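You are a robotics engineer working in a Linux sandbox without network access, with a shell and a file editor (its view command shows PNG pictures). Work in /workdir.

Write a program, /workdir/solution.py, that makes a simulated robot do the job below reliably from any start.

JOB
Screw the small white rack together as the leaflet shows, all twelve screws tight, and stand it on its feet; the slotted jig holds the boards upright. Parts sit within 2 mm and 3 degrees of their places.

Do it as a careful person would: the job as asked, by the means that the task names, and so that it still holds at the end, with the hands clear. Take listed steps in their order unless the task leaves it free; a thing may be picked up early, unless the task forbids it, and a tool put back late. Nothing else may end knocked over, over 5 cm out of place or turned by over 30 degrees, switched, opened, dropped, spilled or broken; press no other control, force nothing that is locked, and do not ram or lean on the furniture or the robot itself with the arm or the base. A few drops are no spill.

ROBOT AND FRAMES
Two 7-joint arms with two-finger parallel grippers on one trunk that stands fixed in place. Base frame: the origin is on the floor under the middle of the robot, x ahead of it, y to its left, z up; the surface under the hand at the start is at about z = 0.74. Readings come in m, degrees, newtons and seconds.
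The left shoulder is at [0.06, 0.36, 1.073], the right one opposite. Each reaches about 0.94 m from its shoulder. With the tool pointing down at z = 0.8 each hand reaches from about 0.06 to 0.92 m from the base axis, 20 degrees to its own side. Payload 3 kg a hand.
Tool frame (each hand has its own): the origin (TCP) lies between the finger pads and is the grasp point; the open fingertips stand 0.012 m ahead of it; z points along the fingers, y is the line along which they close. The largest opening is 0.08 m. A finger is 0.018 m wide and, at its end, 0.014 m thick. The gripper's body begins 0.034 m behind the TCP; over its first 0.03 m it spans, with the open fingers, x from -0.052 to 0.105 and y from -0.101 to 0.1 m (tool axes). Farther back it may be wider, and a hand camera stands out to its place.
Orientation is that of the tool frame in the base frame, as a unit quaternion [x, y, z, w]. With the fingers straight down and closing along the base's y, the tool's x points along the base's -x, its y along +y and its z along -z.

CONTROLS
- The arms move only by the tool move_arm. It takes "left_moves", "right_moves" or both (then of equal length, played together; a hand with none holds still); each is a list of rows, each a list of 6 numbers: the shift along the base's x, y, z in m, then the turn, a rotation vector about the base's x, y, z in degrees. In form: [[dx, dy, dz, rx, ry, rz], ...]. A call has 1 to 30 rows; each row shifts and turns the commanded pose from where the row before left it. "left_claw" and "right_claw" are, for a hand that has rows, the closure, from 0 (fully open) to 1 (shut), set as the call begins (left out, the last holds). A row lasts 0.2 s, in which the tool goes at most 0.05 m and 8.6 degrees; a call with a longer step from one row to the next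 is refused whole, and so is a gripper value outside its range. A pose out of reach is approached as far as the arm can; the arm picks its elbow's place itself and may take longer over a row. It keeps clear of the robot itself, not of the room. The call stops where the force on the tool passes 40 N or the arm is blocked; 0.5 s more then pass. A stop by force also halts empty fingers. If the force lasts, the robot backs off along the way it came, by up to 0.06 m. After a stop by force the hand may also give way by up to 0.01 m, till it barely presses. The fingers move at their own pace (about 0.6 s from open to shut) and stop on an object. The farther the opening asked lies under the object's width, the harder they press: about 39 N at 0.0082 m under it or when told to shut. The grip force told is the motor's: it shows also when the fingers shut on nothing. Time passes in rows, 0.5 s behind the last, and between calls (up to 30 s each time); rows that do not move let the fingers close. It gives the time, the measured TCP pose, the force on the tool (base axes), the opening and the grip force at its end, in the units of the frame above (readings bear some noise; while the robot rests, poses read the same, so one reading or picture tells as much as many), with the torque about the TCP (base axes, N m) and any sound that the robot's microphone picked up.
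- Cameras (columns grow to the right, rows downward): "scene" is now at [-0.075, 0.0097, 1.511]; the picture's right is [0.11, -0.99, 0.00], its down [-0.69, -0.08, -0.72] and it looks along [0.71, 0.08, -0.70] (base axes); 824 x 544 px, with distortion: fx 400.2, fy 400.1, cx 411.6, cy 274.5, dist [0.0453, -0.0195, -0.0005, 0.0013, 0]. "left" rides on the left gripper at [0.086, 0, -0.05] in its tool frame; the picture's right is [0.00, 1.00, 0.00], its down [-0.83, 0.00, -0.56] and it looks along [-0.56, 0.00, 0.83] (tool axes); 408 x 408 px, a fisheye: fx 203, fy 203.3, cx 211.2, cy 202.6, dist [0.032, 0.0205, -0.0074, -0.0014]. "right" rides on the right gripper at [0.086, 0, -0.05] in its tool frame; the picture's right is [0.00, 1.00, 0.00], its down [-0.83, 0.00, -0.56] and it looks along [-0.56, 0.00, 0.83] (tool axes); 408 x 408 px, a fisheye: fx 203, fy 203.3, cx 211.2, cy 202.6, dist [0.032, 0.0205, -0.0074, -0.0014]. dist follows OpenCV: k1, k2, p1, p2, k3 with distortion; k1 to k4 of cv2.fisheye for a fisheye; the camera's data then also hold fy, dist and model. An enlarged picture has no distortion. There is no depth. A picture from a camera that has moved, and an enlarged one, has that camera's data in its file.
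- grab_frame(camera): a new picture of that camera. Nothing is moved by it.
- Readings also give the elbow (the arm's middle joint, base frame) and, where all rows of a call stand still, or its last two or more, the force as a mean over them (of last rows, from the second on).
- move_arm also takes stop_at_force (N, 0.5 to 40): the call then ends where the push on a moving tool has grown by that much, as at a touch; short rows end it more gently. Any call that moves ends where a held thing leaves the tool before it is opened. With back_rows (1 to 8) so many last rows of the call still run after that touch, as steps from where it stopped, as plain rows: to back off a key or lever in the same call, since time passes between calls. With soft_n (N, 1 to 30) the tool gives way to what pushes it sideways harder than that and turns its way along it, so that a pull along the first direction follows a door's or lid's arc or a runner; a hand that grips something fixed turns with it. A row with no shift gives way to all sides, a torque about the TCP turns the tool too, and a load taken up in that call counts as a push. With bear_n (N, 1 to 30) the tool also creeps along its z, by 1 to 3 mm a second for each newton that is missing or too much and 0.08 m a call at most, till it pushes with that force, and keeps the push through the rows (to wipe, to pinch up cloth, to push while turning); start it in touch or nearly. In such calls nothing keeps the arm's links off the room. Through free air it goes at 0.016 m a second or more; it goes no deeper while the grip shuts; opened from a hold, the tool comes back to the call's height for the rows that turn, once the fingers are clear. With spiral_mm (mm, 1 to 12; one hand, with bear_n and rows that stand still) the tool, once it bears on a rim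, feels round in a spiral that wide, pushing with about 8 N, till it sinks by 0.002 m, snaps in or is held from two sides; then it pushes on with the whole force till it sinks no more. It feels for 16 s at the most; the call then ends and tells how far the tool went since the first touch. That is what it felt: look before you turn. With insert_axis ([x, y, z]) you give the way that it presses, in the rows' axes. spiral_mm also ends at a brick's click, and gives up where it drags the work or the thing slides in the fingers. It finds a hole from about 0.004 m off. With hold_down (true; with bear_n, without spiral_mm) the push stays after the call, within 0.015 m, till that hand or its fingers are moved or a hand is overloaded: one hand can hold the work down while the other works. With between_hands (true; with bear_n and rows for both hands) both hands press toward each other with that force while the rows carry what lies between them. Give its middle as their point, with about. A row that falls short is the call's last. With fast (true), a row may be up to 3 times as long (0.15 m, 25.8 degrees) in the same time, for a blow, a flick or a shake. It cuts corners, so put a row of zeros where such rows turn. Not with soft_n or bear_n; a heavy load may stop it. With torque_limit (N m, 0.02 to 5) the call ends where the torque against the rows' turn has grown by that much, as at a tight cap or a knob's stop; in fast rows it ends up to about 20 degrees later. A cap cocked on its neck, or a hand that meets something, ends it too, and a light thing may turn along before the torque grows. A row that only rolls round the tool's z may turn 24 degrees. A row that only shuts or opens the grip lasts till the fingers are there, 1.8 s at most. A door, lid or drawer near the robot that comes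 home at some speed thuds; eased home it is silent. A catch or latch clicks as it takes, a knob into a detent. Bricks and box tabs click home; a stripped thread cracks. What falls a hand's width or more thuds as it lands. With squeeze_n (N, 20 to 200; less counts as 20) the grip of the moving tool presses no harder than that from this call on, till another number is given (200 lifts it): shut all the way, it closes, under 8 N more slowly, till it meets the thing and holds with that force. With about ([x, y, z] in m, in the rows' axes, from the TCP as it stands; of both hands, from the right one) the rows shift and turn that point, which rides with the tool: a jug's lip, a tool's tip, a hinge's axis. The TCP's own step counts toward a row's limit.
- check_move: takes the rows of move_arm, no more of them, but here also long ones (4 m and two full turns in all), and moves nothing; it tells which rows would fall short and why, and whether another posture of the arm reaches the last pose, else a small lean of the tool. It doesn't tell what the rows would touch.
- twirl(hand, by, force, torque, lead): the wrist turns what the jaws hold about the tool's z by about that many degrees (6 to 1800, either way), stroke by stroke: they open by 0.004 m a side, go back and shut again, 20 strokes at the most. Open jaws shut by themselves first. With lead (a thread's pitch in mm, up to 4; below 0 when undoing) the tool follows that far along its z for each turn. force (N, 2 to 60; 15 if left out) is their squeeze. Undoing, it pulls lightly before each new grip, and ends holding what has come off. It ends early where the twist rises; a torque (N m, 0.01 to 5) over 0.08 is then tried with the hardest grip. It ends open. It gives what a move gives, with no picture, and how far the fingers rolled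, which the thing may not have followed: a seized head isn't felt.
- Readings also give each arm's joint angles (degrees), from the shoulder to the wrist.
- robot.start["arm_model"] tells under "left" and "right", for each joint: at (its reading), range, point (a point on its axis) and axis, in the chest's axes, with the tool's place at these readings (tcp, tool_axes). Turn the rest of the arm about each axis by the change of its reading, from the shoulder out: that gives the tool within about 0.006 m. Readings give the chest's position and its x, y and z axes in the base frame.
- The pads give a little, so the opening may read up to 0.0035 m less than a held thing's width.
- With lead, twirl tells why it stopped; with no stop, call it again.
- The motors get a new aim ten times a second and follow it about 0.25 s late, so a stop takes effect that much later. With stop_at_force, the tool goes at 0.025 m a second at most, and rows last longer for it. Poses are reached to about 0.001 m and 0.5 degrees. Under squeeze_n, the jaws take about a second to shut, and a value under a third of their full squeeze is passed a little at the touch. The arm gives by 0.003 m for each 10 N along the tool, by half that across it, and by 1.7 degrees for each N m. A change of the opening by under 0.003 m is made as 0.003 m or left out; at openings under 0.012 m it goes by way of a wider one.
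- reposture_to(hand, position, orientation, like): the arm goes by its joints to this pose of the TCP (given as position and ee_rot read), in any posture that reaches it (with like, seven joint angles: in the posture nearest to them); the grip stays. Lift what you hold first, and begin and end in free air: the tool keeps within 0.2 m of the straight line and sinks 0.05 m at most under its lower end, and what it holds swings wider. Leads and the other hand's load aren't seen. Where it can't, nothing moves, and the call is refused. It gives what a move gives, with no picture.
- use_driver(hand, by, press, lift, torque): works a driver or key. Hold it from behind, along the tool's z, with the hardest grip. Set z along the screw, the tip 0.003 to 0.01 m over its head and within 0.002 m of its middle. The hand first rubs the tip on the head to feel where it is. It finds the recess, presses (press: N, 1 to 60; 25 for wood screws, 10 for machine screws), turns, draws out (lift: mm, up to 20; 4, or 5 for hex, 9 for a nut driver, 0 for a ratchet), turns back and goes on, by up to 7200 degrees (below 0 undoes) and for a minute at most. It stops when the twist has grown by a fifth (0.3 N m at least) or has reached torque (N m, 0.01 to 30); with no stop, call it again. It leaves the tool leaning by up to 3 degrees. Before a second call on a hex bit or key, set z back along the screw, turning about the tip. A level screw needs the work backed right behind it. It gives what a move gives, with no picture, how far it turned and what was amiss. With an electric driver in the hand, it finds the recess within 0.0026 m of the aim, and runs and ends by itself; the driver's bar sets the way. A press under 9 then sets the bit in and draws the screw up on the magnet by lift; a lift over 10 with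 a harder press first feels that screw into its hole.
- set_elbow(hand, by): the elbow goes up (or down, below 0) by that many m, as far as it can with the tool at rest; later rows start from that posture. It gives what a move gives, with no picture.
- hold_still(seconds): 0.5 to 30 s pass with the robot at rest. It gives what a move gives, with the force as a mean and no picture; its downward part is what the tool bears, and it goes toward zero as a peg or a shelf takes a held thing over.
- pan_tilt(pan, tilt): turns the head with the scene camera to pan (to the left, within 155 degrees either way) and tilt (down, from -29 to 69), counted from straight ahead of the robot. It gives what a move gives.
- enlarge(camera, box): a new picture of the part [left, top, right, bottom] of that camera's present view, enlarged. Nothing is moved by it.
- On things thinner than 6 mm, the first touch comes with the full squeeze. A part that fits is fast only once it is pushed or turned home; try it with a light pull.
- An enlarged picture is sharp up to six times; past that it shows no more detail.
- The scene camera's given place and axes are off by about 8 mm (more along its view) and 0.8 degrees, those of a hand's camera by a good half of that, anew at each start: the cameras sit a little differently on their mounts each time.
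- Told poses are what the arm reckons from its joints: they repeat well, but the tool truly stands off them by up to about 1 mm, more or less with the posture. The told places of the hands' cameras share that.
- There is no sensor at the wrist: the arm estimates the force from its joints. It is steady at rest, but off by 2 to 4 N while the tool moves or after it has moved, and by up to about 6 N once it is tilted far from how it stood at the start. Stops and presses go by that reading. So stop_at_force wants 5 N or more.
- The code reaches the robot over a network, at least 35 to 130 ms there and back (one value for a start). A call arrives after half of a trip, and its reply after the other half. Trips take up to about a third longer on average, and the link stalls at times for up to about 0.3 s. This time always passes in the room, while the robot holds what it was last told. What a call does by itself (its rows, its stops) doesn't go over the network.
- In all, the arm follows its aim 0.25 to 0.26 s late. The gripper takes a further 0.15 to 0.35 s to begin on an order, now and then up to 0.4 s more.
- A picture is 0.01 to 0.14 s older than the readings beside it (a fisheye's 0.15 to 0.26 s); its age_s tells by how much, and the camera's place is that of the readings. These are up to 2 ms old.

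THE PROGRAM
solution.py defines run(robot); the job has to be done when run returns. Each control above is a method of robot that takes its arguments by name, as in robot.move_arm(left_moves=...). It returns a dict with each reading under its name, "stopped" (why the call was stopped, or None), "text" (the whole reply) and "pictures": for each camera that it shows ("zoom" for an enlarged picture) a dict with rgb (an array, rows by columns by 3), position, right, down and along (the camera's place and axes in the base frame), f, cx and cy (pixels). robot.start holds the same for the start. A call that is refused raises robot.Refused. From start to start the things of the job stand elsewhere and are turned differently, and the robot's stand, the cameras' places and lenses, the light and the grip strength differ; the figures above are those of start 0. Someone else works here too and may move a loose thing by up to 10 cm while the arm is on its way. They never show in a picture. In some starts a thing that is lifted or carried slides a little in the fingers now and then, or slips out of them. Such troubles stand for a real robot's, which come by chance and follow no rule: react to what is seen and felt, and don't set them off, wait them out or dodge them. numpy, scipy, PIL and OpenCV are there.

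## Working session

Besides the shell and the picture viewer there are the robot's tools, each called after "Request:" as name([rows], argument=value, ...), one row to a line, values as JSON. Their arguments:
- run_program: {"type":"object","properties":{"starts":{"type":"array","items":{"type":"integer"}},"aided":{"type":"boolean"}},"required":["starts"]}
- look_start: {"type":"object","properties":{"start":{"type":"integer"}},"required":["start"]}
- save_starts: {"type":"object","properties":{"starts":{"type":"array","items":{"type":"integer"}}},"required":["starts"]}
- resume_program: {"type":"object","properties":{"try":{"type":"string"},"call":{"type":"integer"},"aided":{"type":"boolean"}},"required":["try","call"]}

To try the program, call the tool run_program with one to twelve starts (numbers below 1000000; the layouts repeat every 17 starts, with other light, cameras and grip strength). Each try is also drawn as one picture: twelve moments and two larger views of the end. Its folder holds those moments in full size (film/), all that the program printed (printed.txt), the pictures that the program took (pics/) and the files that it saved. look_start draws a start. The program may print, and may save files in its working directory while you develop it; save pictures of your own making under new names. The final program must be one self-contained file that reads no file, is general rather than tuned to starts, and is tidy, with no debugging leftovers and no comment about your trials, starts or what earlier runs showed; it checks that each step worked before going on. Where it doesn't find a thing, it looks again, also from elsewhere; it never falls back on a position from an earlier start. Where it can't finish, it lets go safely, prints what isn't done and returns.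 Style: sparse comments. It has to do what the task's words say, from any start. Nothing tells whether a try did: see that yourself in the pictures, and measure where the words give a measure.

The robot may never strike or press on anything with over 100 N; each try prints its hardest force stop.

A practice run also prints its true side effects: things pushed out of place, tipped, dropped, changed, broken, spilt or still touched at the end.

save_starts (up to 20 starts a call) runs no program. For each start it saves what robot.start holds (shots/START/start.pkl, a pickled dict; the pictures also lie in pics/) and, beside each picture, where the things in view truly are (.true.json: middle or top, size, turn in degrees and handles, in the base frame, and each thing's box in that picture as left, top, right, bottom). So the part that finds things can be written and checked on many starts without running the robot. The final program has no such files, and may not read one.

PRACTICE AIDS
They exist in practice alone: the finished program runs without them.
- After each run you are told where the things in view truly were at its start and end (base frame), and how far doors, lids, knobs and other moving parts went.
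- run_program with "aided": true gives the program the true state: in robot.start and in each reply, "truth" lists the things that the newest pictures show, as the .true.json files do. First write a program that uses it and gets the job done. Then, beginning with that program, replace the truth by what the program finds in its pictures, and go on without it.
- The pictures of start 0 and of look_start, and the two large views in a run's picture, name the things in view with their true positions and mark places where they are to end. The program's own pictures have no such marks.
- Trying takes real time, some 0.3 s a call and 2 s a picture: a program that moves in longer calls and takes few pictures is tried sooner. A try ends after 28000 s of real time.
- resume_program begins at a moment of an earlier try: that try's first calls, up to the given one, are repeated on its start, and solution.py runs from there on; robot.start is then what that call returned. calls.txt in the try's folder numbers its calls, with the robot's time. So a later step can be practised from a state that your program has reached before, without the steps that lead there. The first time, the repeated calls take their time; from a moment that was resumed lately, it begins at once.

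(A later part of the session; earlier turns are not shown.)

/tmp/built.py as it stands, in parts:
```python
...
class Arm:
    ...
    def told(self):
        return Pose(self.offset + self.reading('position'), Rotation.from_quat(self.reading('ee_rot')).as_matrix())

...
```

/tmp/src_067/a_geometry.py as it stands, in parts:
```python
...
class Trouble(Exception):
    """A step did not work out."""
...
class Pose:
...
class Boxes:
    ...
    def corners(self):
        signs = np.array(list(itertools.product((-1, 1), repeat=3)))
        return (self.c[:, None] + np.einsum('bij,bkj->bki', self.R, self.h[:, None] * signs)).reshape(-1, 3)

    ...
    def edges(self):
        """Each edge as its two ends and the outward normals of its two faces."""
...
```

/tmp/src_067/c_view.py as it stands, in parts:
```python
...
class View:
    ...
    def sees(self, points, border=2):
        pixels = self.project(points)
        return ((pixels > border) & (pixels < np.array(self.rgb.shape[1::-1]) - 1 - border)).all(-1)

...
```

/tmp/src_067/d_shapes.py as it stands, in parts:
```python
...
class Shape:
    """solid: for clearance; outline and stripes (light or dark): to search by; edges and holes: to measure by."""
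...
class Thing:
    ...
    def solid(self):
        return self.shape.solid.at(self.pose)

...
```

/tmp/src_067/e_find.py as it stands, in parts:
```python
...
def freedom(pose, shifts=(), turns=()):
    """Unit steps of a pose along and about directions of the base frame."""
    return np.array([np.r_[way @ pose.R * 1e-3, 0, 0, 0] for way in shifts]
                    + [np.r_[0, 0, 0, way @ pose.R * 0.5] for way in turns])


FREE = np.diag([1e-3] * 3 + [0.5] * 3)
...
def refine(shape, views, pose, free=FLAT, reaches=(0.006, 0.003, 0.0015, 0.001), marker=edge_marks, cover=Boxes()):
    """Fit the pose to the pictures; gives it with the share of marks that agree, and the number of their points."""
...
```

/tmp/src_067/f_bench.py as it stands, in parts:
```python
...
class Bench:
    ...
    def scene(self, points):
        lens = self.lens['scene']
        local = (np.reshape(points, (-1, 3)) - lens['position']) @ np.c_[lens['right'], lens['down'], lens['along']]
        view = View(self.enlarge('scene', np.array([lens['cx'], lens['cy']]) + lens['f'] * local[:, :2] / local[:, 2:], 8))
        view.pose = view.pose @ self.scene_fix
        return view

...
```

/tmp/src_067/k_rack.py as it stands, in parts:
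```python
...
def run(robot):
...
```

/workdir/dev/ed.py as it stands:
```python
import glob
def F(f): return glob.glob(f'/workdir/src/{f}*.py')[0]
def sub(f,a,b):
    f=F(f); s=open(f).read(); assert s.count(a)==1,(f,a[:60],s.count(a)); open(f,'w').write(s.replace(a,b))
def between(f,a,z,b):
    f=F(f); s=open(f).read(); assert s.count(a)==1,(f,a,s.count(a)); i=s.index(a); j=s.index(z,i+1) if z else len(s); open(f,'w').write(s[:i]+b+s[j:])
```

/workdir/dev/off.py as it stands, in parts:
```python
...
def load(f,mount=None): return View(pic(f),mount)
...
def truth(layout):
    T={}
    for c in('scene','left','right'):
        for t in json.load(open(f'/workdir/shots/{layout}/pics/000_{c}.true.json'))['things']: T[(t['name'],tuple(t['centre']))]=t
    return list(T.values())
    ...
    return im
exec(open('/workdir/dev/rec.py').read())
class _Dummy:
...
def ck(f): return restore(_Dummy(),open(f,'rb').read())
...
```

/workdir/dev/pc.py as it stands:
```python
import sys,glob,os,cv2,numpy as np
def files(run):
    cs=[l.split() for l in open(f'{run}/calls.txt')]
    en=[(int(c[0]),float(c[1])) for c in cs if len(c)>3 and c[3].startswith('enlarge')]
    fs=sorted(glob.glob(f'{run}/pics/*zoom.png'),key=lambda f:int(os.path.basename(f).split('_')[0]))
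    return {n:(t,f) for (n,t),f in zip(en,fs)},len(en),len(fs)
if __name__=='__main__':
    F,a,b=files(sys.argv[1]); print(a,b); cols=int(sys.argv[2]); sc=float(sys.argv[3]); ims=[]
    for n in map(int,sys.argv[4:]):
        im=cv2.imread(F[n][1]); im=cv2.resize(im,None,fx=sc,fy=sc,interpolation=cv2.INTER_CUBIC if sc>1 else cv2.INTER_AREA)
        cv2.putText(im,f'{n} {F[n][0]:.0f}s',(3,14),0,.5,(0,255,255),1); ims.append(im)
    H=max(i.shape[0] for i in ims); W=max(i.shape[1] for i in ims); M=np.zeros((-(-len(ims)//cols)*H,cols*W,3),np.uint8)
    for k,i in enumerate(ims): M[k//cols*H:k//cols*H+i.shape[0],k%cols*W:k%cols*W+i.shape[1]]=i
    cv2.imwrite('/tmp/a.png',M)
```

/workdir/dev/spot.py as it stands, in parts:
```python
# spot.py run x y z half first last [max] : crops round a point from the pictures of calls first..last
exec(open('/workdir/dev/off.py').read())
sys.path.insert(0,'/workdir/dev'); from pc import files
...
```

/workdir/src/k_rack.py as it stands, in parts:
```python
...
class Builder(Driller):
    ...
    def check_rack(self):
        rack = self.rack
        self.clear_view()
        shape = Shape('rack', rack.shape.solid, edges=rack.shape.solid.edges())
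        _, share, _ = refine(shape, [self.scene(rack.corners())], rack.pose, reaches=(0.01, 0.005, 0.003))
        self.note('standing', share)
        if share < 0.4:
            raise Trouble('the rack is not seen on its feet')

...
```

Request:
run_program(starts=[139,140,141,142,143,144,145,146,147,148,149,150])

```text
start 139: the program ran to its end; ended at 1995 s after 1453 calls; force stops 3, the hardest at 40 N; side effects: none; picture: runs/067_start139/film.png
truly, at the start (base frame, m): small ladder frame middle [0.645, -0.05, 0.747], turned -90.0 degrees; small shelf board middle [0.717, 0.403, 0.795], turned 0.0 degrees; small shelf board middle [0.717, 0.353, 0.795], turned 0.0 degrees; small shelf board middle [0.717, 0.303, 0.795], turned 0.0 degrees; small ladder frame middle [0.716, 0.196, 0.765], turned 0.0 degrees; electric cross screwdriver middle [0.822, -0.306, 0.901], turned -90.0 degrees; screw holder middle [0.73, -0.35, 0.775], turned -90.0 degrees; cross screwdriver middle [0.824, -0.395, 0.843], turned -90.0 degrees; way bar (green end pushed in: it drives in; red: o middle [0.817, -0.306, 0.85], slid to 0.005 (shut -0.005, open 0.005); slotted jig middle [0.797, -0.038, 0.76], turned -90.0 degrees; shelf board insert middle [0.717, 0.278, 0.755], turned -90.0 degrees
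truly, at the end (base frame, m): small ladder frame middle [0.624, -0.147, 0.895], turned 91.0 degrees; small shelf board middle [0.623, -0.055, 0.975], turned 90.0 degrees; small shelf board middle [0.623, -0.055, 0.875], turned 90.0 degrees; small shelf board middle [0.623, -0.055, 0.775], turned 90.0 degrees; small ladder frame middle [0.623, 0.037, 0.895], turned 76.0 degrees
truly, parts that move: way bar (green end pushed in: it drives in; red: o slides from -5 (shut) to 5 (open) mm: 5 at the start, 5 to 5 on the way, 5 at the end; electric cross screwdriver shaft turns from 0 (shut) to 360 (open) degrees: -0.1 at the start, -32649.7 to -0.1 on the way, -32649.7 at the end
1545 s: the screw slipped from the right hand; trying again
The rack is screwed together and stands on its feet.

start 140: the program ran to its end; ended at 2003 s after 1398 calls; force stops 1, the hardest at 40 N; side effects: none; picture: runs/067_start140/film.png
truly, at the start (base frame, m): small ladder frame middle [0.695, 0.0, 0.747], turned -90.0 degrees; small shelf board middle [0.802, 0.468, 0.795], turned -3.0 degrees; small shelf board middle [0.799, 0.418, 0.795], turned -3.0 degrees; small shelf board middle [0.796, 0.368, 0.795], turned -3.0 degrees; small ladder frame middle [0.79, 0.261, 0.765], turned -3.0 degrees; electric cross screwdriver middle [0.872, -0.256, 0.901], turned -90.0 degrees; screw holder middle [0.78, -0.3, 0.775], turned -90.0 degrees; way bar (green end pushed in: it drives in; red: o middle [0.867, -0.256, 0.85], slid to 0.005 (shut -0.005, open 0.005); cross screwdriver middle [0.874, -0.345, 0.843], turned -90.0 degrees; slotted jig middle [0.843, 0.027, 0.76], turned -89.0 degrees
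truly, at the end (base frame, m): small ladder frame middle [0.675, -0.09, 0.895], turned 92.0 degrees; small shelf board middle [0.675, 0.002, 0.975], turned 90.0 degrees; small shelf board middle [0.675, 0.002, 0.875], turned 90.0 degrees; small shelf board middle [0.675, 0.002, 0.775], turned 90.0 degrees; small ladder frame middle [0.675, 0.094, 0.895], turned 83.0 degrees; desk fan middle [0.35, -0.865, 1.149], turned -180.0 degrees
truly, parts that move: way bar (green end pushed in: it drives in; red: o slides from -5 (shut) to 5 (open) mm: 5 at the start, 5 to 5 on the way, 5 at the end; electric cross screwdriver shaft turns from 0 (shut) to 360 (open) degrees: -0.1 at the start, -41026.6 to -0.1 on the way, -41026.6 at the end
1049 s: the screw does not go home; trying again
The rack is screwed together and stands on its feet.

start 141: the program ran to its end; ended at 2134 s after 1555 calls; force stops 1, the hardest at 40 N; side effects: none; picture: runs/067_start141/film.png
truly, at the start (base frame, m): small ladder frame middle [0.695, 0.05, 0.747], turned -90.0 degrees; small shelf board middle [0.782, 0.514, 0.795], turned -2.0 degrees; small shelf board middle [0.78, 0.464, 0.795], turned -2.0 degrees; small shelf board middle [0.778, 0.414, 0.795], turned -2.0 degrees; small ladder frame middle [0.774, 0.307, 0.765], turned -2.0 degrees; shelf board insert middle [0.777, 0.389, 0.755], turned -92.0 degrees; electric cross screwdriver middle [0.872, -0.206, 0.901], turned -90.0 degrees; screw holder middle [0.78, -0.25, 0.775], turned -90.0 degrees; slotted jig middle [0.853, 0.042, 0.76], turned -85.0 degrees; way bar (green end pushed in: it drives in; red: o middle [0.867, -0.206, 0.85], slid to 0.005 (shut -0.005, open 0.005); cross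 screwdriver middle [0.874, -0.295, 0.843], turned -90.0 degrees
truly, at the end (base frame, m): small ladder frame middle [0.672, -0.044, 0.895], turned 91.0 degrees; small shelf board middle [0.672, 0.048, 0.975], turned 90.0 degrees; small shelf board middle [0.672, 0.048, 0.875], turned 90.0 degrees; small shelf board middle [0.672, 0.048, 0.775], turned 90.0 degrees; small ladder frame middle [0.673, 0.14, 0.895], turned 61.0 degrees; desk fan middle [0.35, -0.815, 1.149], turned -180.0 degrees
truly, parts that move: way bar (green end pushed in: it drives in; red: o slides from -5 (shut) to 5 (open) mm: 5 at the start, 5 to 5 on the way, 5 at the end; electric cross screwdriver shaft turns from 0 (shut) to 360 (open) degrees: -0.1 at the start, -32905.7 to -0.1 on the way, -32905.7 at the end
583 s: the fingers missed the screw; trying again
639 s: the screw is not where it was; trying again
699 s: the fingers missed the screw; trying again
745 s: the screw is not where it was; trying again
1687 s: the screw has rolled; trying again
The rack is screwed together and stands on its feet.

start 142: the program ran to its end; ended at 1929 s after 1429 calls; force stops 0; side effects: none; picture: runs/067_start142/film.png
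truly, at the start (base frame, m): small ladder frame middle [0.672, 0.048, 0.747], turned -90.0 degrees; small shelf board middle [0.767, 0.519, 0.795], turned 4.0 degrees; small shelf board middle [0.771, 0.47, 0.795], turned 4.0 degrees; small shelf board middle [0.774, 0.42, 0.795], turned 4.0 degrees; small ladder frame middle [0.781, 0.313, 0.765], turned 4.0 degrees; black screw middle [0.627, -0.35, 0.743], turned 177.0 degrees; black screw middle [0.704, -0.143, 0.743], turned -97.0 degrees; black screw middle [0.738, -0.146, 0.743], turned -163.0 degrees; black screw middle [0.806, -0.311, 0.751], turned -161.0 degrees; black screw middle [0.67, -0.146, 0.743], turned -65.0 degrees; slotted jig middle [0.851, 0.052, 0.76], turned -86.0 degrees; shelf board insert middle [0.775, 0.395, 0.755], turned -86.0 degrees; screw holder middle [0.78, -0.25, 0.775], turned -90.0 degrees; electric cross screwdriver middle [0.872, -0.206, 0.901], turned -90.0 degrees; way bar (green end pushed in: it drives in; red: o middle [0.867, -0.206, 0.85], slid to 0.005 (shut -0.005, open 0.005); cross screwdriver middle [0.874, -0.295, 0.843], turned -90.0 degrees
truly, at the end (base frame, m): small ladder frame middle [0.674, -0.039, 0.895], turned 175.0 degrees; small shelf board middle [0.674, 0.053, 0.975], turned 90.0 degrees; small shelf board middle [0.674, 0.053, 0.875], turned 90.0 degrees; small shelf board middle [0.674, 0.053, 0.775], turned 90.0 degrees; small ladder frame middle [0.674, 0.145, 0.895], turned 8.0 degrees; black screw middle [0.702, 0.137, 0.875], turned 180.0 degrees; black screw middle [0.645, -0.031, 0.875], turned 180.0 degrees; black screw middle [0.646, 0.137, 0.975], turned 180.0 degrees; black screw middle [0.646, 0.137, 0.775], turned 180.0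 degrees; black screw middle [0.701, -0.031, 0.875], turned 180.0 degrees; desk fan speed dial middle [0.35, -0.745, 0.997], turned to 0.0 degrees (shut 0.0, open 120.0); desk fan middle [0.35, -0.815, 1.149], turned -180.0 degrees
truly, parts that move: way bar (green end pushed in: it drives in; red: o slides from -5 (shut) to 5 (open) mm: 5 at the start, 5 to 5 on the way, 5 at the end; desk fan speed dial turns from 0 (shut) to 120 (open) degrees: 0 at the start, 0 to 0 on the way, 0 at the end; electric cross screwdriver shaft turns from 0 (shut) to 360 (open) degrees: -0.1 at the start, -33024 to -0.1 on the way, -33022.9 at the end
156 s: there is no room for the screw on the holder; trying again
338 s: the fingers missed the screw; trying again
591 s: the fingers missed the screw; trying again
990 s: the screw has rolled; trying again
1592 s: the screw slipped from the right hand; trying again
The rack is screwed together and stands on its feet.

start 143: the program ran to its end; ended at 2212 s after 1656 calls; force stops 0; side effects: none; picture: runs/067_start143/film.png
truly, at the start (base frame, m): small ladder frame middle [0.722, 0.014, 0.747], turned 79.0 degrees; small shelf board middle [0.842, 0.465, 0.795], turned -2.0 degrees; small shelf board middle [0.84, 0.415, 0.795], turned -2.0 degrees; small shelf board middle [0.838, 0.365, 0.795], turned -2.0 degrees; small ladder frame middle [0.876, 0.261, 0.765], turned -177.0 degrees; desk fan speed dial middle [0.4, -0.795, 0.997], turned to 0.0 degrees (shut 0.0, open 120.0); desk fan middle [0.4, -0.865, 1.149], turned -180.0 degrees; top white chest drawer middle [0.2, -0.795, 0.81], slid to 0.0 (shut 0.0, open 0.343); desk fan cord middle [0.284, -1.044, 0.993]
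truly, at the end (base frame, m): small ladder frame middle [0.721, -0.085, 0.895], turned 91.0 degrees; small shelf board middle [0.721, 0.007, 0.975], turned 90.0 degrees; small shelf board middle [0.721, 0.007, 0.875], turned 90.0 degrees; small shelf board middle [0.721, 0.007, 0.775], turned 90.0 degrees; small ladder frame middle [0.721, 0.099, 0.895], turned 24.0 degrees; desk fan speed dial middle [0.4, -0.795, 0.997], turned to 0.0 degrees (shut 0.0, open 120.0); desk fan middle [0.4, -0.865, 1.149], turned -180.0 degrees
truly, parts that move: desk fan speed dial turns from 0 (shut) to 120 (open) degrees: 0 at the start, 0 to 0 on the way, 0 at the end; top white chest drawer slides from 0 (shut) to 343 (open) mm: 0 at the start, 0 to 0 on the way, 0 at the end; way bar (green end pushed in: it drives in; red: o slides from -5 (shut) to 5 (open) mm: 5 at the start, 5 to 5 on the way, 5 at the end; electric cross screwdriver shaft turns from 0 (shut) to 360 (open) degrees: -0.1 at the start, -32539.1 to -0.1 on the way, -32539.1 at the end
473 s: the screw is not where it was; trying again
869 s: the screw has rolled; trying again
1593 s: stopped in row 5 (right hand): the force on the tool changed by as much as was asked; the commanded pose now lies on the row's line, as far along as the tool got; trying again
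The rack is screwed together and stands on its feet.

start 144: the program ran to its end; ended at 1867 s after 1403 calls; force stops 0; side effects: none; picture: runs/067_start144/film.png
truly, at the start (base frame, m): small ladder frame middle [0.637, -0.01, 0.747], turned 86.0 degrees; small shelf board middle [0.735, 0.438, 0.795], turned -1.0 degrees; small shelf board middle [0.734, 0.388, 0.795], turned -1.0 degrees; small shelf board middle [0.733, 0.338, 0.795], turned -1.0 degrees; small ladder frame middle [0.731, 0.231, 0.765], turned -1.0 degrees; black screw middle [0.557, -0.261, 0.743], turned 163.0 degrees; black screw middle [0.61, -0.189, 0.743], turned 159.0 degrees; black screw middle [0.586, -0.408, 0.743], turned 67.0 degrees; cross screwdriver middle [0.824, -0.345, 0.843], turned -90.0 degrees; screw holder middle [0.73, -0.3, 0.775], turned -90.0 degrees; electric cross screwdriver middle [0.822, -0.256, 0.901], turned -90.0 degrees; way bar (green end pushed in: it drives in; red: o middle [0.817, -0.256, 0.85], slid to 0.005 (shut -0.005, open 0.005); slotted jig middle [0.804, 0.009, 0.76], turned -86.0 degrees; shelf board insert middle [0.732, 0.313, 0.755], turned -91.0 degrees
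truly, at the end (base frame, m): small ladder frame middle [0.623, -0.103, 0.895], turned 89.0 degrees; small shelf board middle [0.623, -0.011, 0.975], turned 90.0 degrees; small shelf board middle [0.624, -0.011, 0.875], turned 90.0 degrees; small shelf board middle [0.623, -0.011, 0.775], turned 90.0 degrees; small ladder frame middle [0.623, 0.081, 0.895], turned 125.0 degrees; black screw middle [0.651, 0.073, 0.975], turned 180.0 degrees; black screw middle [0.595, 0.073, 0.975], turned 180.0 degrees; desk fan speed dial middle [0.3, -0.795, 0.997], turned to 0.0 degrees (shut 0.0, open 120.0); desk fan middle [0.3, -0.865, 1.149], turned -180.0 degrees
truly, parts that move: way bar (green end pushed in: it drives in; red: o slides from -5 (shut) to 5 (open) mm: 5 at the start, 5 to 5 on the way, 5 at the end; electric cross screwdriver shaft turns from 0 (shut) to 360 (open) degrees: -0.1 at the start, -34041.4 to -0.1 on the way, -34041.4 at the end; desk fan speed dial turns from 0 (shut) to 120 (open) degrees: 0 at the start, 0 to 0 on the way, 0 at the end
119 s: the first frame slipped from the left hand; trying again
652 s: the first frame slipped from the left hand; trying again
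824 s: the screw has rolled; trying again
1493 s: the screw has rolled; trying again
1516 s: the fingers missed the screw; trying again
The rack is screwed together and stands on its feet.

start 145: the program ran to its end; ended at 1853 s after 1325 calls; force stops 1, the hardest at 40 N; side effects: none; picture: runs/067_start145/film.png
truly, at the start (base frame, m): small ladder frame middle [0.664, 0.064, 0.747], turned 93.0 degrees; small shelf board middle [0.79, 0.51, 0.795], turned 0.0 degrees; small shelf board middle [0.79, 0.46, 0.795], turned 0.0 degrees; small shelf board middle [0.79, 0.41, 0.795], turned 0.0 degrees; small ladder frame middle [0.79, 0.303, 0.765], turned 0.0 degrees; cross screwdriver middle [0.874, -0.295, 0.843], turned -90.0 degrees; screw holder middle [0.78, -0.25, 0.775], turned -90.0 degrees; electric cross screwdriver middle [0.872, -0.206, 0.901], turned -90.0 degrees; way bar (green end pushed in: it drives in; red: o middle [0.867, -0.206, 0.85], slid to 0.005 (shut -0.005, open 0.005)
truly, at the end (base frame, m): small ladder frame middle [0.672, -0.04, 0.895], turned 91.0 degrees; small shelf board middle [0.672, 0.053, 0.975], turned 90.0 degrees; small shelf board middle [0.673, 0.052, 0.875], turned 90.0 degrees; small shelf board middle [0.672, 0.052, 0.775], turned 90.0 degrees; small ladder frame middle [0.673, 0.144, 0.895], turned 79.0 degrees; desk fan middle [0.35, -0.815, 1.149], turned -180.0 degrees
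truly, parts that move: way bar (green end pushed in: it drives in; red: o slides from -5 (shut) to 5 (open) mm: 5 at the start, 5 to 5 on the way, 5 at the end; electric cross screwdriver shaft turns from 0 (shut) to 360 (open) degrees: -0.1 at the start, -38671.1 to -0.1 on the way, -38671.1 at the end
1552 s: the screw does not go home; trying again
The rack is screwed together and stands on its feet.

start 146: the program ran to its end; ended at 1807 s after 1391 calls; force stops 0; side effects: none; picture: runs/067_start146/film.png
truly, at the start (base frame, m): small ladder frame middle [0.645, 0.0, 0.747], turned -90.0 degrees; small shelf board middle [0.712, 0.47, 0.795], turned 0.0 degrees; small shelf board middle [0.712, 0.42, 0.795], turned 0.0 degrees; small shelf board middle [0.712, 0.37, 0.795], turned 0.0 degrees; small ladder frame middle [0.713, 0.263, 0.765], turned 0.0 degrees; black screw middle [0.765, -0.413, 0.743], turned -64.0 degrees; black screw middle [0.589, -0.195, 0.743], turned -160.0 degrees; black screw middle [0.664, -0.181, 0.743], turned -3.0 degrees; black screw middle [0.623, -0.187, 0.743], turned -175.0 degrees; black screw middle [0.76, -0.301, 0.751], turned 169.0 degrees; black screw middle [0.766, -0.361, 0.751], turned 174.0 degrees; electric cross screwdriver middle [0.822, -0.256, 0.901], turned -90.0 degrees; cross screwdriver middle [0.824, -0.345, 0.843], turned -90.0 degrees; shelf board insert middle [0.712, 0.345, 0.755], turned -90.0 degrees; slotted jig middle [0.803, -0.024, 0.76], turned -95.0 degrees; screw holder middle [0.73, -0.3, 0.775], turned -90.0 degrees
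truly, at the end (base frame, m): small ladder frame middle [0.62, -0.11, 0.895], turned 90.0 degrees; small shelf board middle [0.62, -0.018, 0.975], turned 90.0 degrees; small shelf board middle [0.62, -0.018, 0.875], turned 90.0 degrees; small shelf board middle [0.62, -0.018, 0.775], turned 90.0 degrees; small ladder frame middle [0.62, 0.074, 0.895], turned 79.0 degrees; black screw middle [0.592, 0.066, 0.775], turned 180.0 degrees; black screw middle [0.647, -0.102, 0.975], turned 180.0 degrees; black screw middle [0.591, -0.102, 0.875], turned 180.0 degrees; black screw middle [0.591, -0.102, 0.975], turned 180.0 degrees; black screw middle [0.647, -0.102, 0.775], turned 180.0 degrees; black screw middle [0.648, 0.065, 0.775], turned 0.0 degrees; desk fan middle [0.3, -0.865, 1.149], turned -180.0 degrees
truly, parts that move: way bar (green end pushed in: it drives in; red: o slides from -5 (shut) to 5 (open) mm: 5 at the start, 5 to 5 on the way, 5 at the end; electric cross screwdriver shaft turns from 0 (shut) to 360 (open) degrees: -0.1 at the start, -33055.8 to -0.1 on the way, -33055.8 at the end
1285 s: the screw has rolled; trying again
1690 s: the hole is not where it was; trying again
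1806 s: the rack is not seen on its feet; trying again
Stopped: the rack is not seen on its feet. Not done: see that the rack stands

start 147: the program ran to its end; ended at 1967 s after 1433 calls; force stops 0; side effects: none; picture: runs/067_start147/film.png
truly, at the start (base frame, m): small ladder frame middle [0.695, 0.0, 0.747], turned -90.0 degrees; small shelf board middle [0.793, 0.453, 0.795], turned -2.0 degrees; small shelf board middle [0.791, 0.403, 0.795], turned -2.0 degrees; small shelf board middle [0.79, 0.353, 0.795], turned -2.0 degrees; small ladder frame middle [0.752, 0.241, 0.764], turned 10.0 degrees; black screw middle [0.637, -0.194, 0.743], turned -97.0 degrees; shelf board insert middle [0.789, 0.328, 0.755], turned -92.0 degrees; electric cross screwdriver middle [0.872, -0.256, 0.901], turned -90.0 degrees; cross screwdriver middle [0.874, -0.345, 0.843], turned -90.0 degrees; screw holder middle [0.78, -0.3, 0.775], turned -90.0 degrees; slotted jig middle [0.855, -0.002, 0.76], turned -94.0 degrees; way bar (green end pushed in: it drives in; red: o middle [0.867, -0.256, 0.85], slid to 0.005 (shut -0.005, open 0.005); electric cross screwdriver shaft middle [0.873, -0.255, 0.797], turned to -0.1 degrees (shut 0.0, open 360.0)
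truly, at the end (base frame, m): small ladder frame middle [0.671, -0.096, 0.895], turned 126.0 degrees; small shelf board middle [0.672, -0.004, 0.975], turned 90.0 degrees; small shelf board middle [0.671, -0.004, 0.875], turned 90.0 degrees; small shelf board middle [0.671, -0.004, 0.775], turned 90.0 degrees; small ladder frame middle [0.672, 0.088, 0.895], turned 3.0 degrees; black screw middle [0.699, -0.088, 0.775], turned 1.0 degrees; desk fan middle [0.35, -0.865, 1.149], turned -180.0 degrees
truly, parts that move: way bar (green end pushed in: it drives in; red: o slides from -5 (shut) to 5 (open) mm: 5 at the start, 5 to 5 on the way, 5 at the end; electric cross screwdriver shaft turns from 0 (shut) to 360 (open) degrees: -0.1 at the start, -35065.8 to -0.1 on the way, -35064.5 at the end
860 s: the screw has rolled; trying again
1264 s: the screw has rolled; trying again
1442 s: the screw has rolled; trying again
1782 s: the hole is not where it was; trying again
The rack is screwed together and stands on its feet.

start 148: the program ran to its end; ended at 1838 s after 1314 calls; force stops 0; side effects: none; picture: runs/067_start148/film.png
truly, at the start (base frame, m): small ladder frame middle [0.645, 0.0, 0.747], turned -90.0 degrees; small shelf board middle [0.734, 0.46, 0.795], turned -5.0 degrees; small shelf board middle [0.73, 0.41, 0.795], turned -5.0 degrees; small shelf board middle [0.726, 0.36, 0.795], turned -5.0 degrees; small ladder frame middle [0.756, 0.26, 0.765], turned 173.0 degrees; black screw middle [0.614, -0.233, 0.763], turned -89.0 degrees; black screw middle [0.699, -0.184, 0.743], turned 112.0 degrees; black screw middle [0.751, -0.418, 0.743], turned 92.0 degrees; black screw middle [0.659, -0.323,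 0.763], turned -91.0 degrees; black screw middle [0.769, -0.34, 0.751], turned -2.0 degrees; black screw middle [0.641, -0.189, 0.743], turned -16.0 degrees; black screw middle [0.745, -0.377, 0.751], turned -8.0 degrees; shelf board insert middle [0.723, 0.335, 0.755], turned -95.0 degrees; electric cross screwdriver middle [0.822, -0.256, 0.901], turned -90.0 degrees; cross screwdriver middle [0.824, -0.345, 0.843], turned -90.0 degrees; way bar (green end pushed in: it drives in; red: o middle [0.817, -0.256, 0.85], slid to 0.005 (shut -0.005, open 0.005)
truly, at the end (base frame, m): small ladder frame middle [0.622, -0.095, 0.895], turned 91.0 degrees; small shelf board middle [0.623, -0.003, 0.975], turned 90.0 degrees; small shelf board middle [0.623, -0.003, 0.875], turned 90.0 degrees; small shelf board middle [0.623, -0.003, 0.775], turned 90.0 degrees; small ladder frame middle [0.623, 0.089, 0.895], turned 71.0 degrees; black screw middle [0.594, -0.087, 0.775], turned 0.0 degrees; black screw middle [0.595, 0.081, 0.975], turned 180.0 degrees; black screw middle [0.651, 0.081, 0.875], turned 180.0 degrees; black screw middle [0.65, -0.087, 0.775], turned 180.0 degrees; black screw middle [0.651, 0.081, 0.775], turned 180.0 degrees; black screw middle [0.65, -0.087, 0.875], turned 180.0 degrees; black screw middle [0.595, 0.081, 0.775], turned 0.0 degrees; desk fan speed dial middle [0.3, -0.795, 0.997], turned to 0.0 degrees (shut 0.0, open 120.0); desk fan middle [0.3, -0.865, 1.149], turned -180.0 degrees
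truly, parts that move: way bar (green end pushed in: it drives in; red: o slides from -5 (shut) to 5 (open) mm: 5 at the start, 5 to 5 on the way, 5 at the end; desk fan speed dial turns from 0 (shut) to 120 (open) degrees: 0 at the start, 0 to 0 on the way, 0 at the end; electric cross screwdriver shaft turns from 0 (shut) to 360 (open) degrees: -0.1 at the start, -32762.7 to -0.1 on the way, -32762.7 at the end
285 s: the screw has rolled; trying again
600 s: the board slipped from the left hand; trying again
1414 s: the screw has rolled; trying again
1424 s: the screw has rolled; trying again
1441 s: the fingers missed the screw; trying again
The rack is screwed together and stands on its feet.

start 149: the program ran to its end; ended at 610 s after 458 calls; force stops 0; side effects: none; picture: runs/067_start149/film.png
truly, at the start (base frame, m): small ladder frame middle [0.695, 0.0, 0.747], turned -90.0 degrees; small shelf board middle [0.793, 0.463, 0.795], turned -1.0 degrees; small shelf board middle [0.792, 0.413, 0.795], turned -1.0 degrees; small shelf board middle [0.79, 0.363, 0.795], turned -1.0 degrees; small ladder frame middle [0.788, 0.256, 0.765], turned -1.0 degrees; electric cross screwdriver middle [0.872, -0.256, 0.901], turned -90.0 degrees; screw holder middle [0.78, -0.3, 0.775], turned -90.0 degrees
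truly, at the end (base frame, m): small ladder frame middle [0.788, 0.257, 0.779], turned -2.0 degrees; small shelf board middle [0.793, 0.463, 0.795], turned -1.0 degrees; small shelf board middle [0.876, 0.076, 0.747], turned 170.0 degrees; small shelf board middle [0.672, -0.097, 0.833], turned 94.0 degrees; small ladder frame middle [0.788, 0.256, 0.765], turned -1.0 degrees; desk fan speed dial middle [0.35, -0.795, 0.997], turned to 0.0 degrees (shut 0.0, open 120.0); desk fan middle [0.35, -0.865, 1.149], turned -180.0 degrees
truly, parts that move: desk fan speed dial turns from 0 (shut) to 120 (open) degrees: 0 at the start, 0 to 0 on the way, 0 at the end; way bar (green end pushed in: it drives in; red: o slides from -5 (shut) to 5 (open) mm: 5 at the start, 5 to 5 on the way, 5 at the end; electric cross screwdriver shaft turns from 0 (shut) to 360 (open) degrees: -0.1 at the start, -249.6 to -0.1 on the way, -249.6 at the end
100 s: the first frame slipped from the left hand; trying again
576 s: the board slipped from the left hand; trying again
587 s: the board is not where it was; trying again
593 s: the board is not where it was; trying again
Stopped: the fingers missed the board (opening 0.0 mm). Not done: stand the boards in the jig; lay the first frame on them; screw it down; turn the rack over and put the jig back; lay the second frame on the boards; screw that down; stand the rack on its feet; put the screw holder back; see that the rack stands

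start 150: the program ran to its end; ended at 1875 s after 1416 calls; force stops 0; side effects: none; picture: runs/067_start150/film.png
truly, at the start (base frame, m): small ladder frame middle [0.645, 0.05, 0.747], turned -90.0 degrees; small shelf board middle [0.758, 0.499, 0.795], turned 1.0 degrees; small shelf board middle [0.759, 0.449, 0.795], turned 1.0 degrees; small shelf board middle [0.759, 0.399, 0.795], turned 1.0 degrees; small ladder frame middle [0.726, 0.299, 0.765], turned 177.0 degrees; black screw middle [0.66, -0.137, 0.743], turned -113.0 degrees; black screw middle [0.616, -0.272, 0.763], turned -91.0 degrees; slotted jig middle [0.789, 0.045, 0.76], turned -88.0 degrees; screw holder middle [0.73, -0.25, 0.775], turned -90.0 degrees; cross screwdriver middle [0.824, -0.295, 0.843], turned -90.0 degrees; electric cross screwdriver middle [0.822, -0.206, 0.901], turned -90.0 degrees; shelf board insert middle [0.76, 0.374, 0.755], turned -89.0 degrees; way bar (green end pushed in: it drives in; red: o middle [0.817, -0.206, 0.85], slid to 0.005 (shut -0.005, open 0.005); electric cross screwdriver shaft middle [0.823, -0.205, 0.797], turned to -0.1 degrees (shut 0.0, open 360.0)
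truly, at the end (base frame, m): small ladder frame middle [0.62, -0.047, 0.895], turned 89.0 degrees; small shelf board middle [0.621, 0.045, 0.975], turned 90.0 degrees; small shelf board middle [0.621, 0.045, 0.875], turned 90.0 degrees; small shelf board middle [0.621, 0.045, 0.775], turned 90.0 degrees; small ladder frame middle [0.621, 0.137, 0.895], turned 147.0 degrees; black screw middle [0.648, -0.039, 0.875], turned 180.0 degrees; black screw middle [0.592, -0.039, 0.775], turned 180.0 degrees; desk fan middle [0.3, -0.815, 1.149], turned -180.0 degrees
truly, parts that move: way bar (green end pushed in: it drives in; red: o slides from -5 (shut) to 5 (open) mm: 5 at the start, 5 to 5 on the way, 5 at the end; electric cross screwdriver shaft turns from 0 (shut) to 360 (open) degrees: -0.1 at the start, -34745.2 to -0.1 on the way, -34744.1 at the end
The rack is screwed together and stands on its feet.
```

```bash
cd /workdir; awk '$2>545' runs/067_start149/calls.txt | awk '{printf "%s %s %s | ",$1,$2,substr($4,1,4)}'; echo; tail -12 runs/067_start146/calls.txt | awk '{printf "%s %s %s | ",$1,$2,substr($4,1,4)}'; python3 dev/pc.py runs/067_start146 2 0.7 1389 1391; cp /tmp/a.png /tmp/b.png
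```

```text
398 545.3 move | 399 545.3 enla | 400 547.3 move | 401 550.2 move | 402 553.0 move | 403 553.1 enla | 404 553.1 enla | 405 554.4 move | 406 555.6 move | 407 556.8 move | 408 560.1 repo | 409 561.8 move | 410 561.9 enla | 411 561.9 enla | 412 562.0 enla | 413 565.0 move | 414 565.1 enla | 415 566.7 move | 416 566.7 enla | 417 567.7 move | 418 568.9 move | 419 570.3 move | 420 571.6 move | 421 572.5 move | 422 575.8 repo | 423 578.8 repo | 424 579.9 move | 425 580.0 enla | 426 580.0 enla | 427 580.1 enla | 428 581.7 move | 429 581.8 enla | 430 583.4 move | 431 583.4 enla | 432 585.4 move | 433 585.4 enla | 434 587.0 move | 435 587.1 enla | 436 589.1 move | 437 589.1 enla | 438 589.2 enla | 439 589.3 enla | 440 591.5 move | 441 591.5 enla | 442 593.1 move | 443 593.2 enla | 444 595.2 move | 445 595.2 enla | 446 595.3 enla | 447 595.3 enla | 448 597.4 move | 449 597.4 enla | 450 599.0 move | 451 599.1 enla | 452 600.1 move | 453 601.2 move | 454 602.4 move | 455 603.9 move | 456 605.9 move | 457 607.5 move | 458 610.3 move | 
1380 1796.3 move | 1381 1798.3 move | 1382 1800.2 move | 1383 1802.2 move | 1384 1805.7 repo | 1385 1806.4 move | 1386 1806.5 enla | 1387 1806.6 enla | 1388 1806.6 enla | 1389 1806.8 enla | 1390 1806.9 enla | 1391 1807.0 enla | 475 475
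```

View /tmp/b.png

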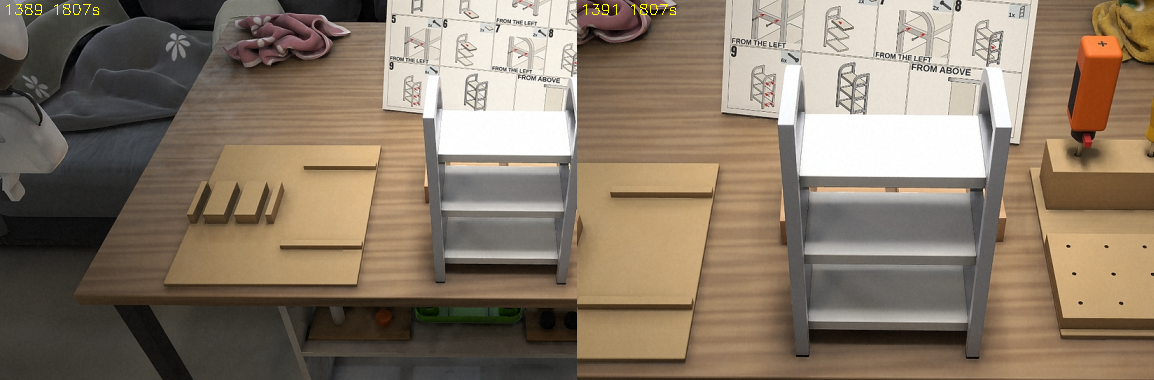

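View /workdir/runs/067_start149/film.png

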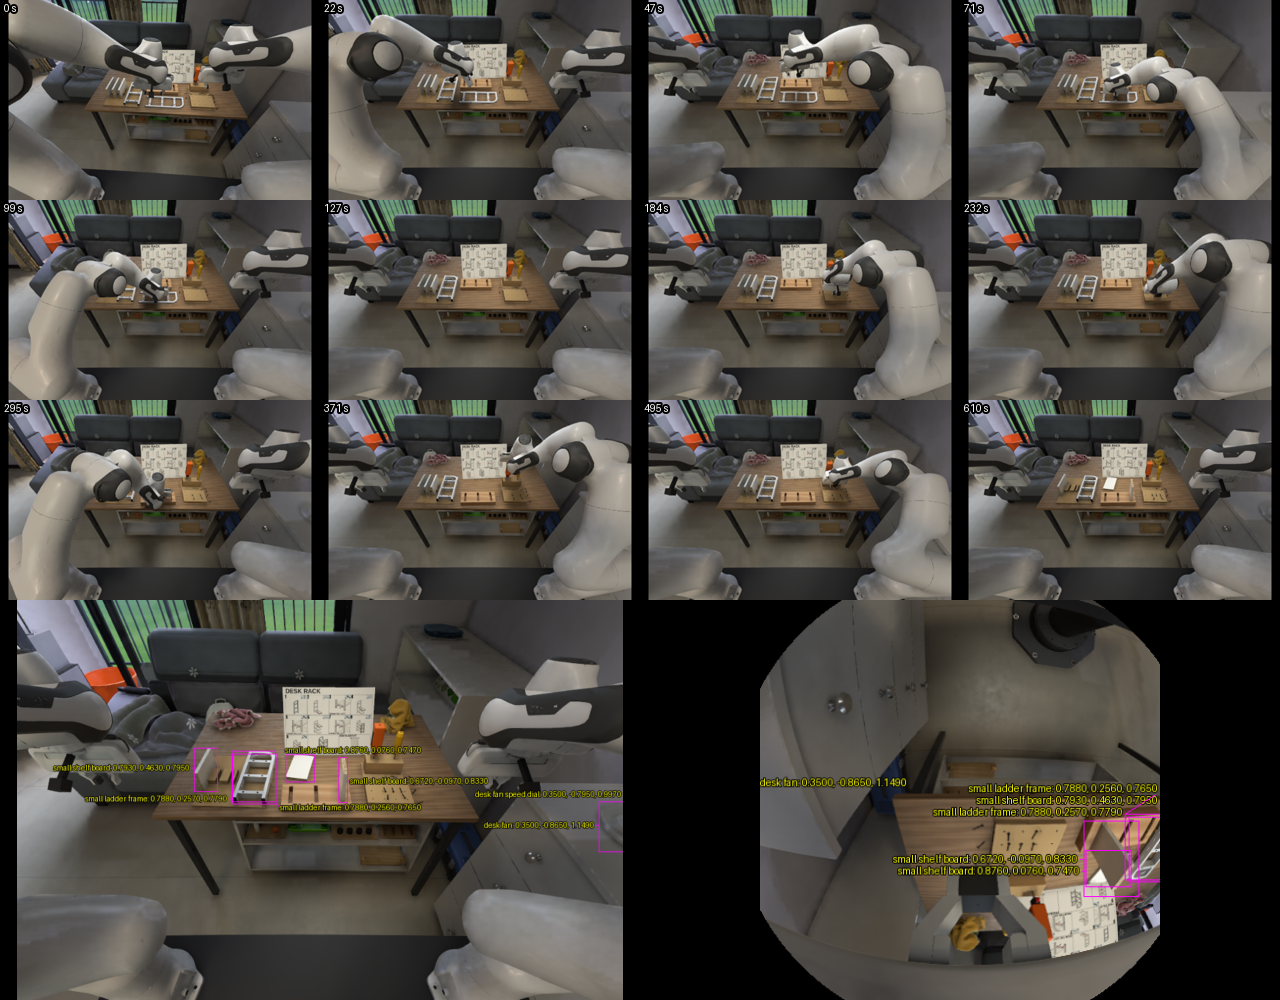

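```bash
cd /workdir; cmp solution.py /tmp/solution_067.py && printf 'def run(robot):\n    robot.hold_still(seconds=0.5)\n' > solution.py
```

```text
(no output)
```

Request:
resume_program(try="067_start149", call=2)

```text
start 149: the program ran to its end; ended at 2 s after 1 calls; force stops 0; side effects: none; picture: runs/068_start149/film.png
truly, at the start (base frame, m): small ladder frame middle [0.695, 0.0, 0.747], turned -90.0 degrees; small shelf board middle [0.793, 0.463, 0.795], turned -1.0 degrees; small shelf board middle [0.792, 0.413, 0.795], turned -1.0 degrees; small shelf board middle [0.79, 0.363, 0.795], turned -1.0 degrees; small ladder frame middle [0.788, 0.256, 0.765], turned -1.0 degrees; electric cross screwdriver middle [0.872, -0.256, 0.901], turned -90.0 degrees; screw holder middle [0.78, -0.3, 0.775], turned -90.0 degrees
truly, at the end (base frame, m): small ladder frame middle [0.695, 0.0, 0.747], turned -90.0 degrees; small shelf board middle [0.793, 0.463, 0.795], turned -1.0 degrees; small shelf board middle [0.792, 0.413, 0.795], turned -1.0 degrees; small shelf board middle [0.79, 0.363, 0.795], turned -1.0 degrees; small ladder frame middle [0.788, 0.256, 0.765], turned -1.0 degrees; electric cross screwdriver middle [0.872, -0.256, 0.901], turned -90.0 degrees; screw holder middle [0.78, -0.3, 0.775], turned -90.0 degrees
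```

```bash
cd /workdir; cp /tmp/solution_067.py solution.py; wc -l solution.py; grep -h standing runs/05*/notes.txt | awk '{printf "%.2f ",$4}'
```

```text
2667 solution.py
0.76 0.81 0.84 0.85 0.61 0.87 0.57 0.65 0.61 0.55 0.77 0.64 0.50 0.84 0.85 0.88 0.65 0.86 0.71 0.68 0.64 0.78 0.57 0.84 0.42 0.85 0.79 0.78 0.56 0.84 0.77 0.87 0.85 0.54 0.60 0.61 0.40 0.79 0.52 0.63 
```

```bash
cd /workdir; grep -h "40 N" runs/058*/moves.txt | cut -c1-250 | head; cat > /tmp/q6.py <<'E'
exec(open('/workdir/dev/off.py').read())
sys.path.insert(0,'/workdir/dev'); from pc import files
from multiprocessing import Pool
j=ck('runs/058_start104/ck_15.pkl'); solid=j.rack.shape.solid; R=j.rack.pose.R
print(j.rack.pose.p,j.work_place.p)
full=Shape('rack',solid,edges=solid.edges())
def scores(v,pose):
    old=refine(full,[v],pose,reaches=(0.01,0.005,0.003))[1]
    new=max(refine(full,[v],pose+X*a+Y*b,FREE,(0.006,0.003,0.002))[1] for a in(-0.008,0,0.008) for b in (-0.006,0.006))
    flat=freedom(pose,(X,Y,Z),(Z,))
    new2=max(refine(full,[v],pose+X*a+Y*b,flat,(0.006,0.003,0.003))[1] for a in(-0.01,0,0.01) for b in (-0.006,0.006))
    return round(old,2),round(new,2),round(new2,2)
def job(run):
    n=int(run.split('start')[1]); T=truth(n%17)
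    if 'screwed together' not in open(run+'/printed.txt').read() and n!=146: return None
    F,_,_=files(run); ks=sorted(F); v=load(F[ks[-1]][1])
    h=np.array(next(t['centre'] for t in T if t['name']=='screw holder'))
    pose=Pose((h[0]-0.107,h[1]+0.3+0.099,0.875),R)
    b=[t['centre'] for t in T if 'shelf board' in t['name'] and 'insert' not in t['name']]
    pose=pose+Y*(np.mean(b,0)[1]-h[1]-0.714)/2
    sc=[k for k in ks if json.load(open(F[k][1][:-4]+'.json'))['position'][2]>1.45]
    neg=[load(F[k][1]) for k in sc[:1]+[k for k in sc if k<ks[-1]-100][-3:]]
    neg=[u for u in neg if u.sees(pose(solid.corners())).mean()>0.6]
    return n,scores(v,pose),[scores(u,pose) for u in neg[-1:]]
with Pool(4) as p:
    for r in p.imap(job,sorted(glob.glob('runs/062_*')+glob.glob('runs/067_*'))):
        if r: print(r[0],*map(float,r[1]),'| neg',*[float(x) for s in r[2] for x in s])
E
timeout 500 python3 /tmp/q6.py
```

```text
1085 move_arm r [0.715, -0.3007, 0.7797] q [15.5, 41.9, -10.0, 106.7, 13.5, 24.6, -3.9] F [-0.1, 1.6, 1.1] w 0.08 stopped in row 2 (right hand): the force on the tool passed its limit at 40 N (the readings are from after the 
186 move_arm l [0.6583, 0.0476, 0.7948] q [40.9, 41.6, -14.2, 110.5, -17.1, 10.0, 49.6] F [-1.5, -0.1, 1.2] w 0.0794 stopped in row 25 (left hand): the force on the tool passed its limit at 40 N (the readings are from after the 
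244 move_arm l [0.6306, 0.002, 0.7939] q [41.9, 41.6, -9.5, 105.4, -11.3, 23.6, 57.0] F [-0.8, 0.1, -0.1] w 0.0801 stopped in row 3 (left hand): the force on the tool passed its limit at 40 N (the readings are from after the  
216 move_arm l [0.6146, -0.0057, 0.7944] q [39.9, 39.8, -6.6, 109.3, -14.5, 18.6, 47.8] F [0.3, 0.7, 0.4] w 0.0801 stopped in row 4 (left hand): the force on the tool passed its limit at 40 N (the readings are from after the  
983 move_arm r [0.6249, -0.3586, 0.7525] q [17.3, 37.3, -15.1, 120.6, 21.8, 24.7, -31.3] F [-0.5, 0.8, 1.5] w 0.013 stopped in row 4 (right hand): the force on the tool passed its limit at 40 N (the readings are from after the 
[0.6715 0.194  0.8754] [0.6665 0.094  0.7804]
127 0.46 0.5 0.54 | neg 0.33 0.32 0.34
128 0.42 0.63 0.85 | neg 0.33 0.31 0.35
129 0.32 0.67 0.62 | neg 0.26 0.28 0.33
130 0.42 0.82 0.87 | neg 0.42 0.35 0.43
131 0.67 0.82 0.84 | neg 0.33 0.33 0.39
133 0.53 0.88 0.87 | neg 0.32 0.34 0.38
134 0.58 0.8 0.83 | neg 0.34 0.33 0.35
135 0.39 0.85 0.74 | neg 0.25 0.3 0.35
136 0.35 0.59 0.43 | neg 0.33 0.41 0.44
```

```bash
cd /workdir; nproc; python3 - <<'E'
s=open('/tmp/q6.py').read()
a=s.index('def scores'); b=s.index('def job')
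s=s[:a]+'''def scores(v,pose):
    return [round(refine(full,[v],pose+X*a+Y*b,FREE,(0.006,0.003,0.002))[1],2) for a,b in ((0,0),(-0.008,0),(0.008,0),(0,-0.008),(0,0.008))]
END={139:(0.623,0.037),140:(0.675,0.094),141:(0.673,0.14),142:(0.674,0.145),143:(0.721,0.099),144:(0.623,0.081),145:(0.673,0.144),146:(0.62,0.074),147:(0.672,0.088),148:(0.623,0.089),150:(0.621,0.137)}
'''+s[b:]
s=s.replace("    sc=[k","    pose=Pose((END[n][0],END[n][1]+0.007,0.875),R)\n    sc=[k").replace("glob.glob('runs/062_*')+","")
open('/tmp/q6.py','w').write(s)
E
time OMP_NUM_THREADS=1 OPENBLAS_NUM_THREADS=1 timeout 280 python3 /tmp/q6.py
```

```text
2
[0.6715 0.194  0.8754] [0.6665 0.094  0.7804]
139 0.62 0.86 0.61 0.65 0.39 | neg 0.28 0.3 0.25 0.31 0.32
140 0.83 0.83 0.57 0.83 0.41 | neg 0.34 0.33 0.35 0.35 0.31
141 0.54 0.56 0.48 0.49 0.5 | neg 0.3 0.31 0.26 0.3 0.29
142 0.69 0.69 0.87 0.68 0.35 | neg 0.31 0.33 0.31 0.31 0.27
143 0.83 0.83 0.57 0.42 0.83 | neg 0.3 0.26 0.24 0.29 0.27
144 0.36 0.45 0.34 0.47 0.39 | neg 0.33 0.34 0.34 0.33 0.33
145 0.35 0.47 0.36 0.61 0.37 | neg 0.21 0.27 0.27 0.26 0.22
146 0.57 0.84 0.55 0.52 0.35 | neg 0.23 0.28 0.28 0.24 0.31
147 0.47 0.38 0.47 0.42 0.65 | neg 0.35 0.34 0.36 0.37 0.35
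148 0.44 0.5 0.46 0.8 0.41 | neg 0.34 0.31 0.32 0.29 0.28
150 0.55 0.86 0.51 0.52 0.53 | neg 0.26 0.26 0.29 0.31 0.29
real	0m9.263s
user	0m16.383s
sys	0m0.667s
```

```bash
cd /workdir; python3 - <<'E'
exec(open('/workdir/dev/ed.py').read())
sub('k_','''        _, share, _ = refine(shape, [self.scene(rack.corners())], rack.pose, reaches=(0.01, 0.005, 0.003))
''','''        view = self.scene(rack.corners())
        share = max(refine(shape, [view], rack.pose + [x, y, 0], FREE, (0.006, 0.003, 0.002))[1]
                    for x, y in itertools.product((-0.008, 0, 0.008), repeat=2))
''')
sub('k_','''        if share < 0.4:
            raise Trouble('the rack is not seen''','''        if share < 0.45:
            raise Trouble('the rack is not seen''')
s=open('/tmp/q6.py').read()
s=s.replace("return [round(refine","return [max(round(refine").replace("((0,0),(-0.008,0),(0.008,0),(0,-0.008),(0,0.008))]","itertools.product((-0.008,0,0.008),repeat=2))]")
open('/tmp/q6.py','w').write(s)
E
OMP_NUM_THREADS=1 OPENBLAS_NUM_THREADS=1 timeout 280 python3 /tmp/q6.py | tr '\n' ';'; echo; grep -H "board slipped" runs/*/notes.txt runs/*/printed.txt | cut -c1-120; python3 dev/pc.py runs/067_start149 4 0.7 416 425 427 429 431 433 441 451
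```

```text
[0.6715 0.194  0.8754] [0.6665 0.094  0.7804];139 0.86 | neg 0.34;140 0.83 | neg 0.35;141 0.56 | neg 0.31;142 0.87 | neg 0.33;143 0.83 | neg 0.3;144 0.82 | neg 0.34;145 0.61 | neg 0.27;146 0.84 | neg 0.32;147 0.65 | neg 0.37;148 0.8 | neg 0.34;150 0.86 | neg 0.33;
runs/049_start64/notes.txt: 385.4 #278 the board slipped from the left hand; trying again
runs/050_start64/notes.txt: 494.0 #371 the board slipped from the left hand; trying again
runs/051_start74/notes.txt: 793.6 #542 the board slipped from the left hand; trying again
runs/053_start84/notes.txt: 877.2 #595 the board slipped from the left hand; trying again
runs/059_start124/printed.txt:761 s: the board slipped from the left hand; trying again
runs/062_start137/printed.txt:654 s: the board slipped from the left hand; trying again
runs/062_start137/printed.txt:704 s: the board slipped from the left hand; trying again
runs/067_start148/printed.txt:600 s: the board slipped from the left hand; trying again
runs/067_start149/printed.txt:576 s: the board slipped from the left hand; trying again
189 189
```

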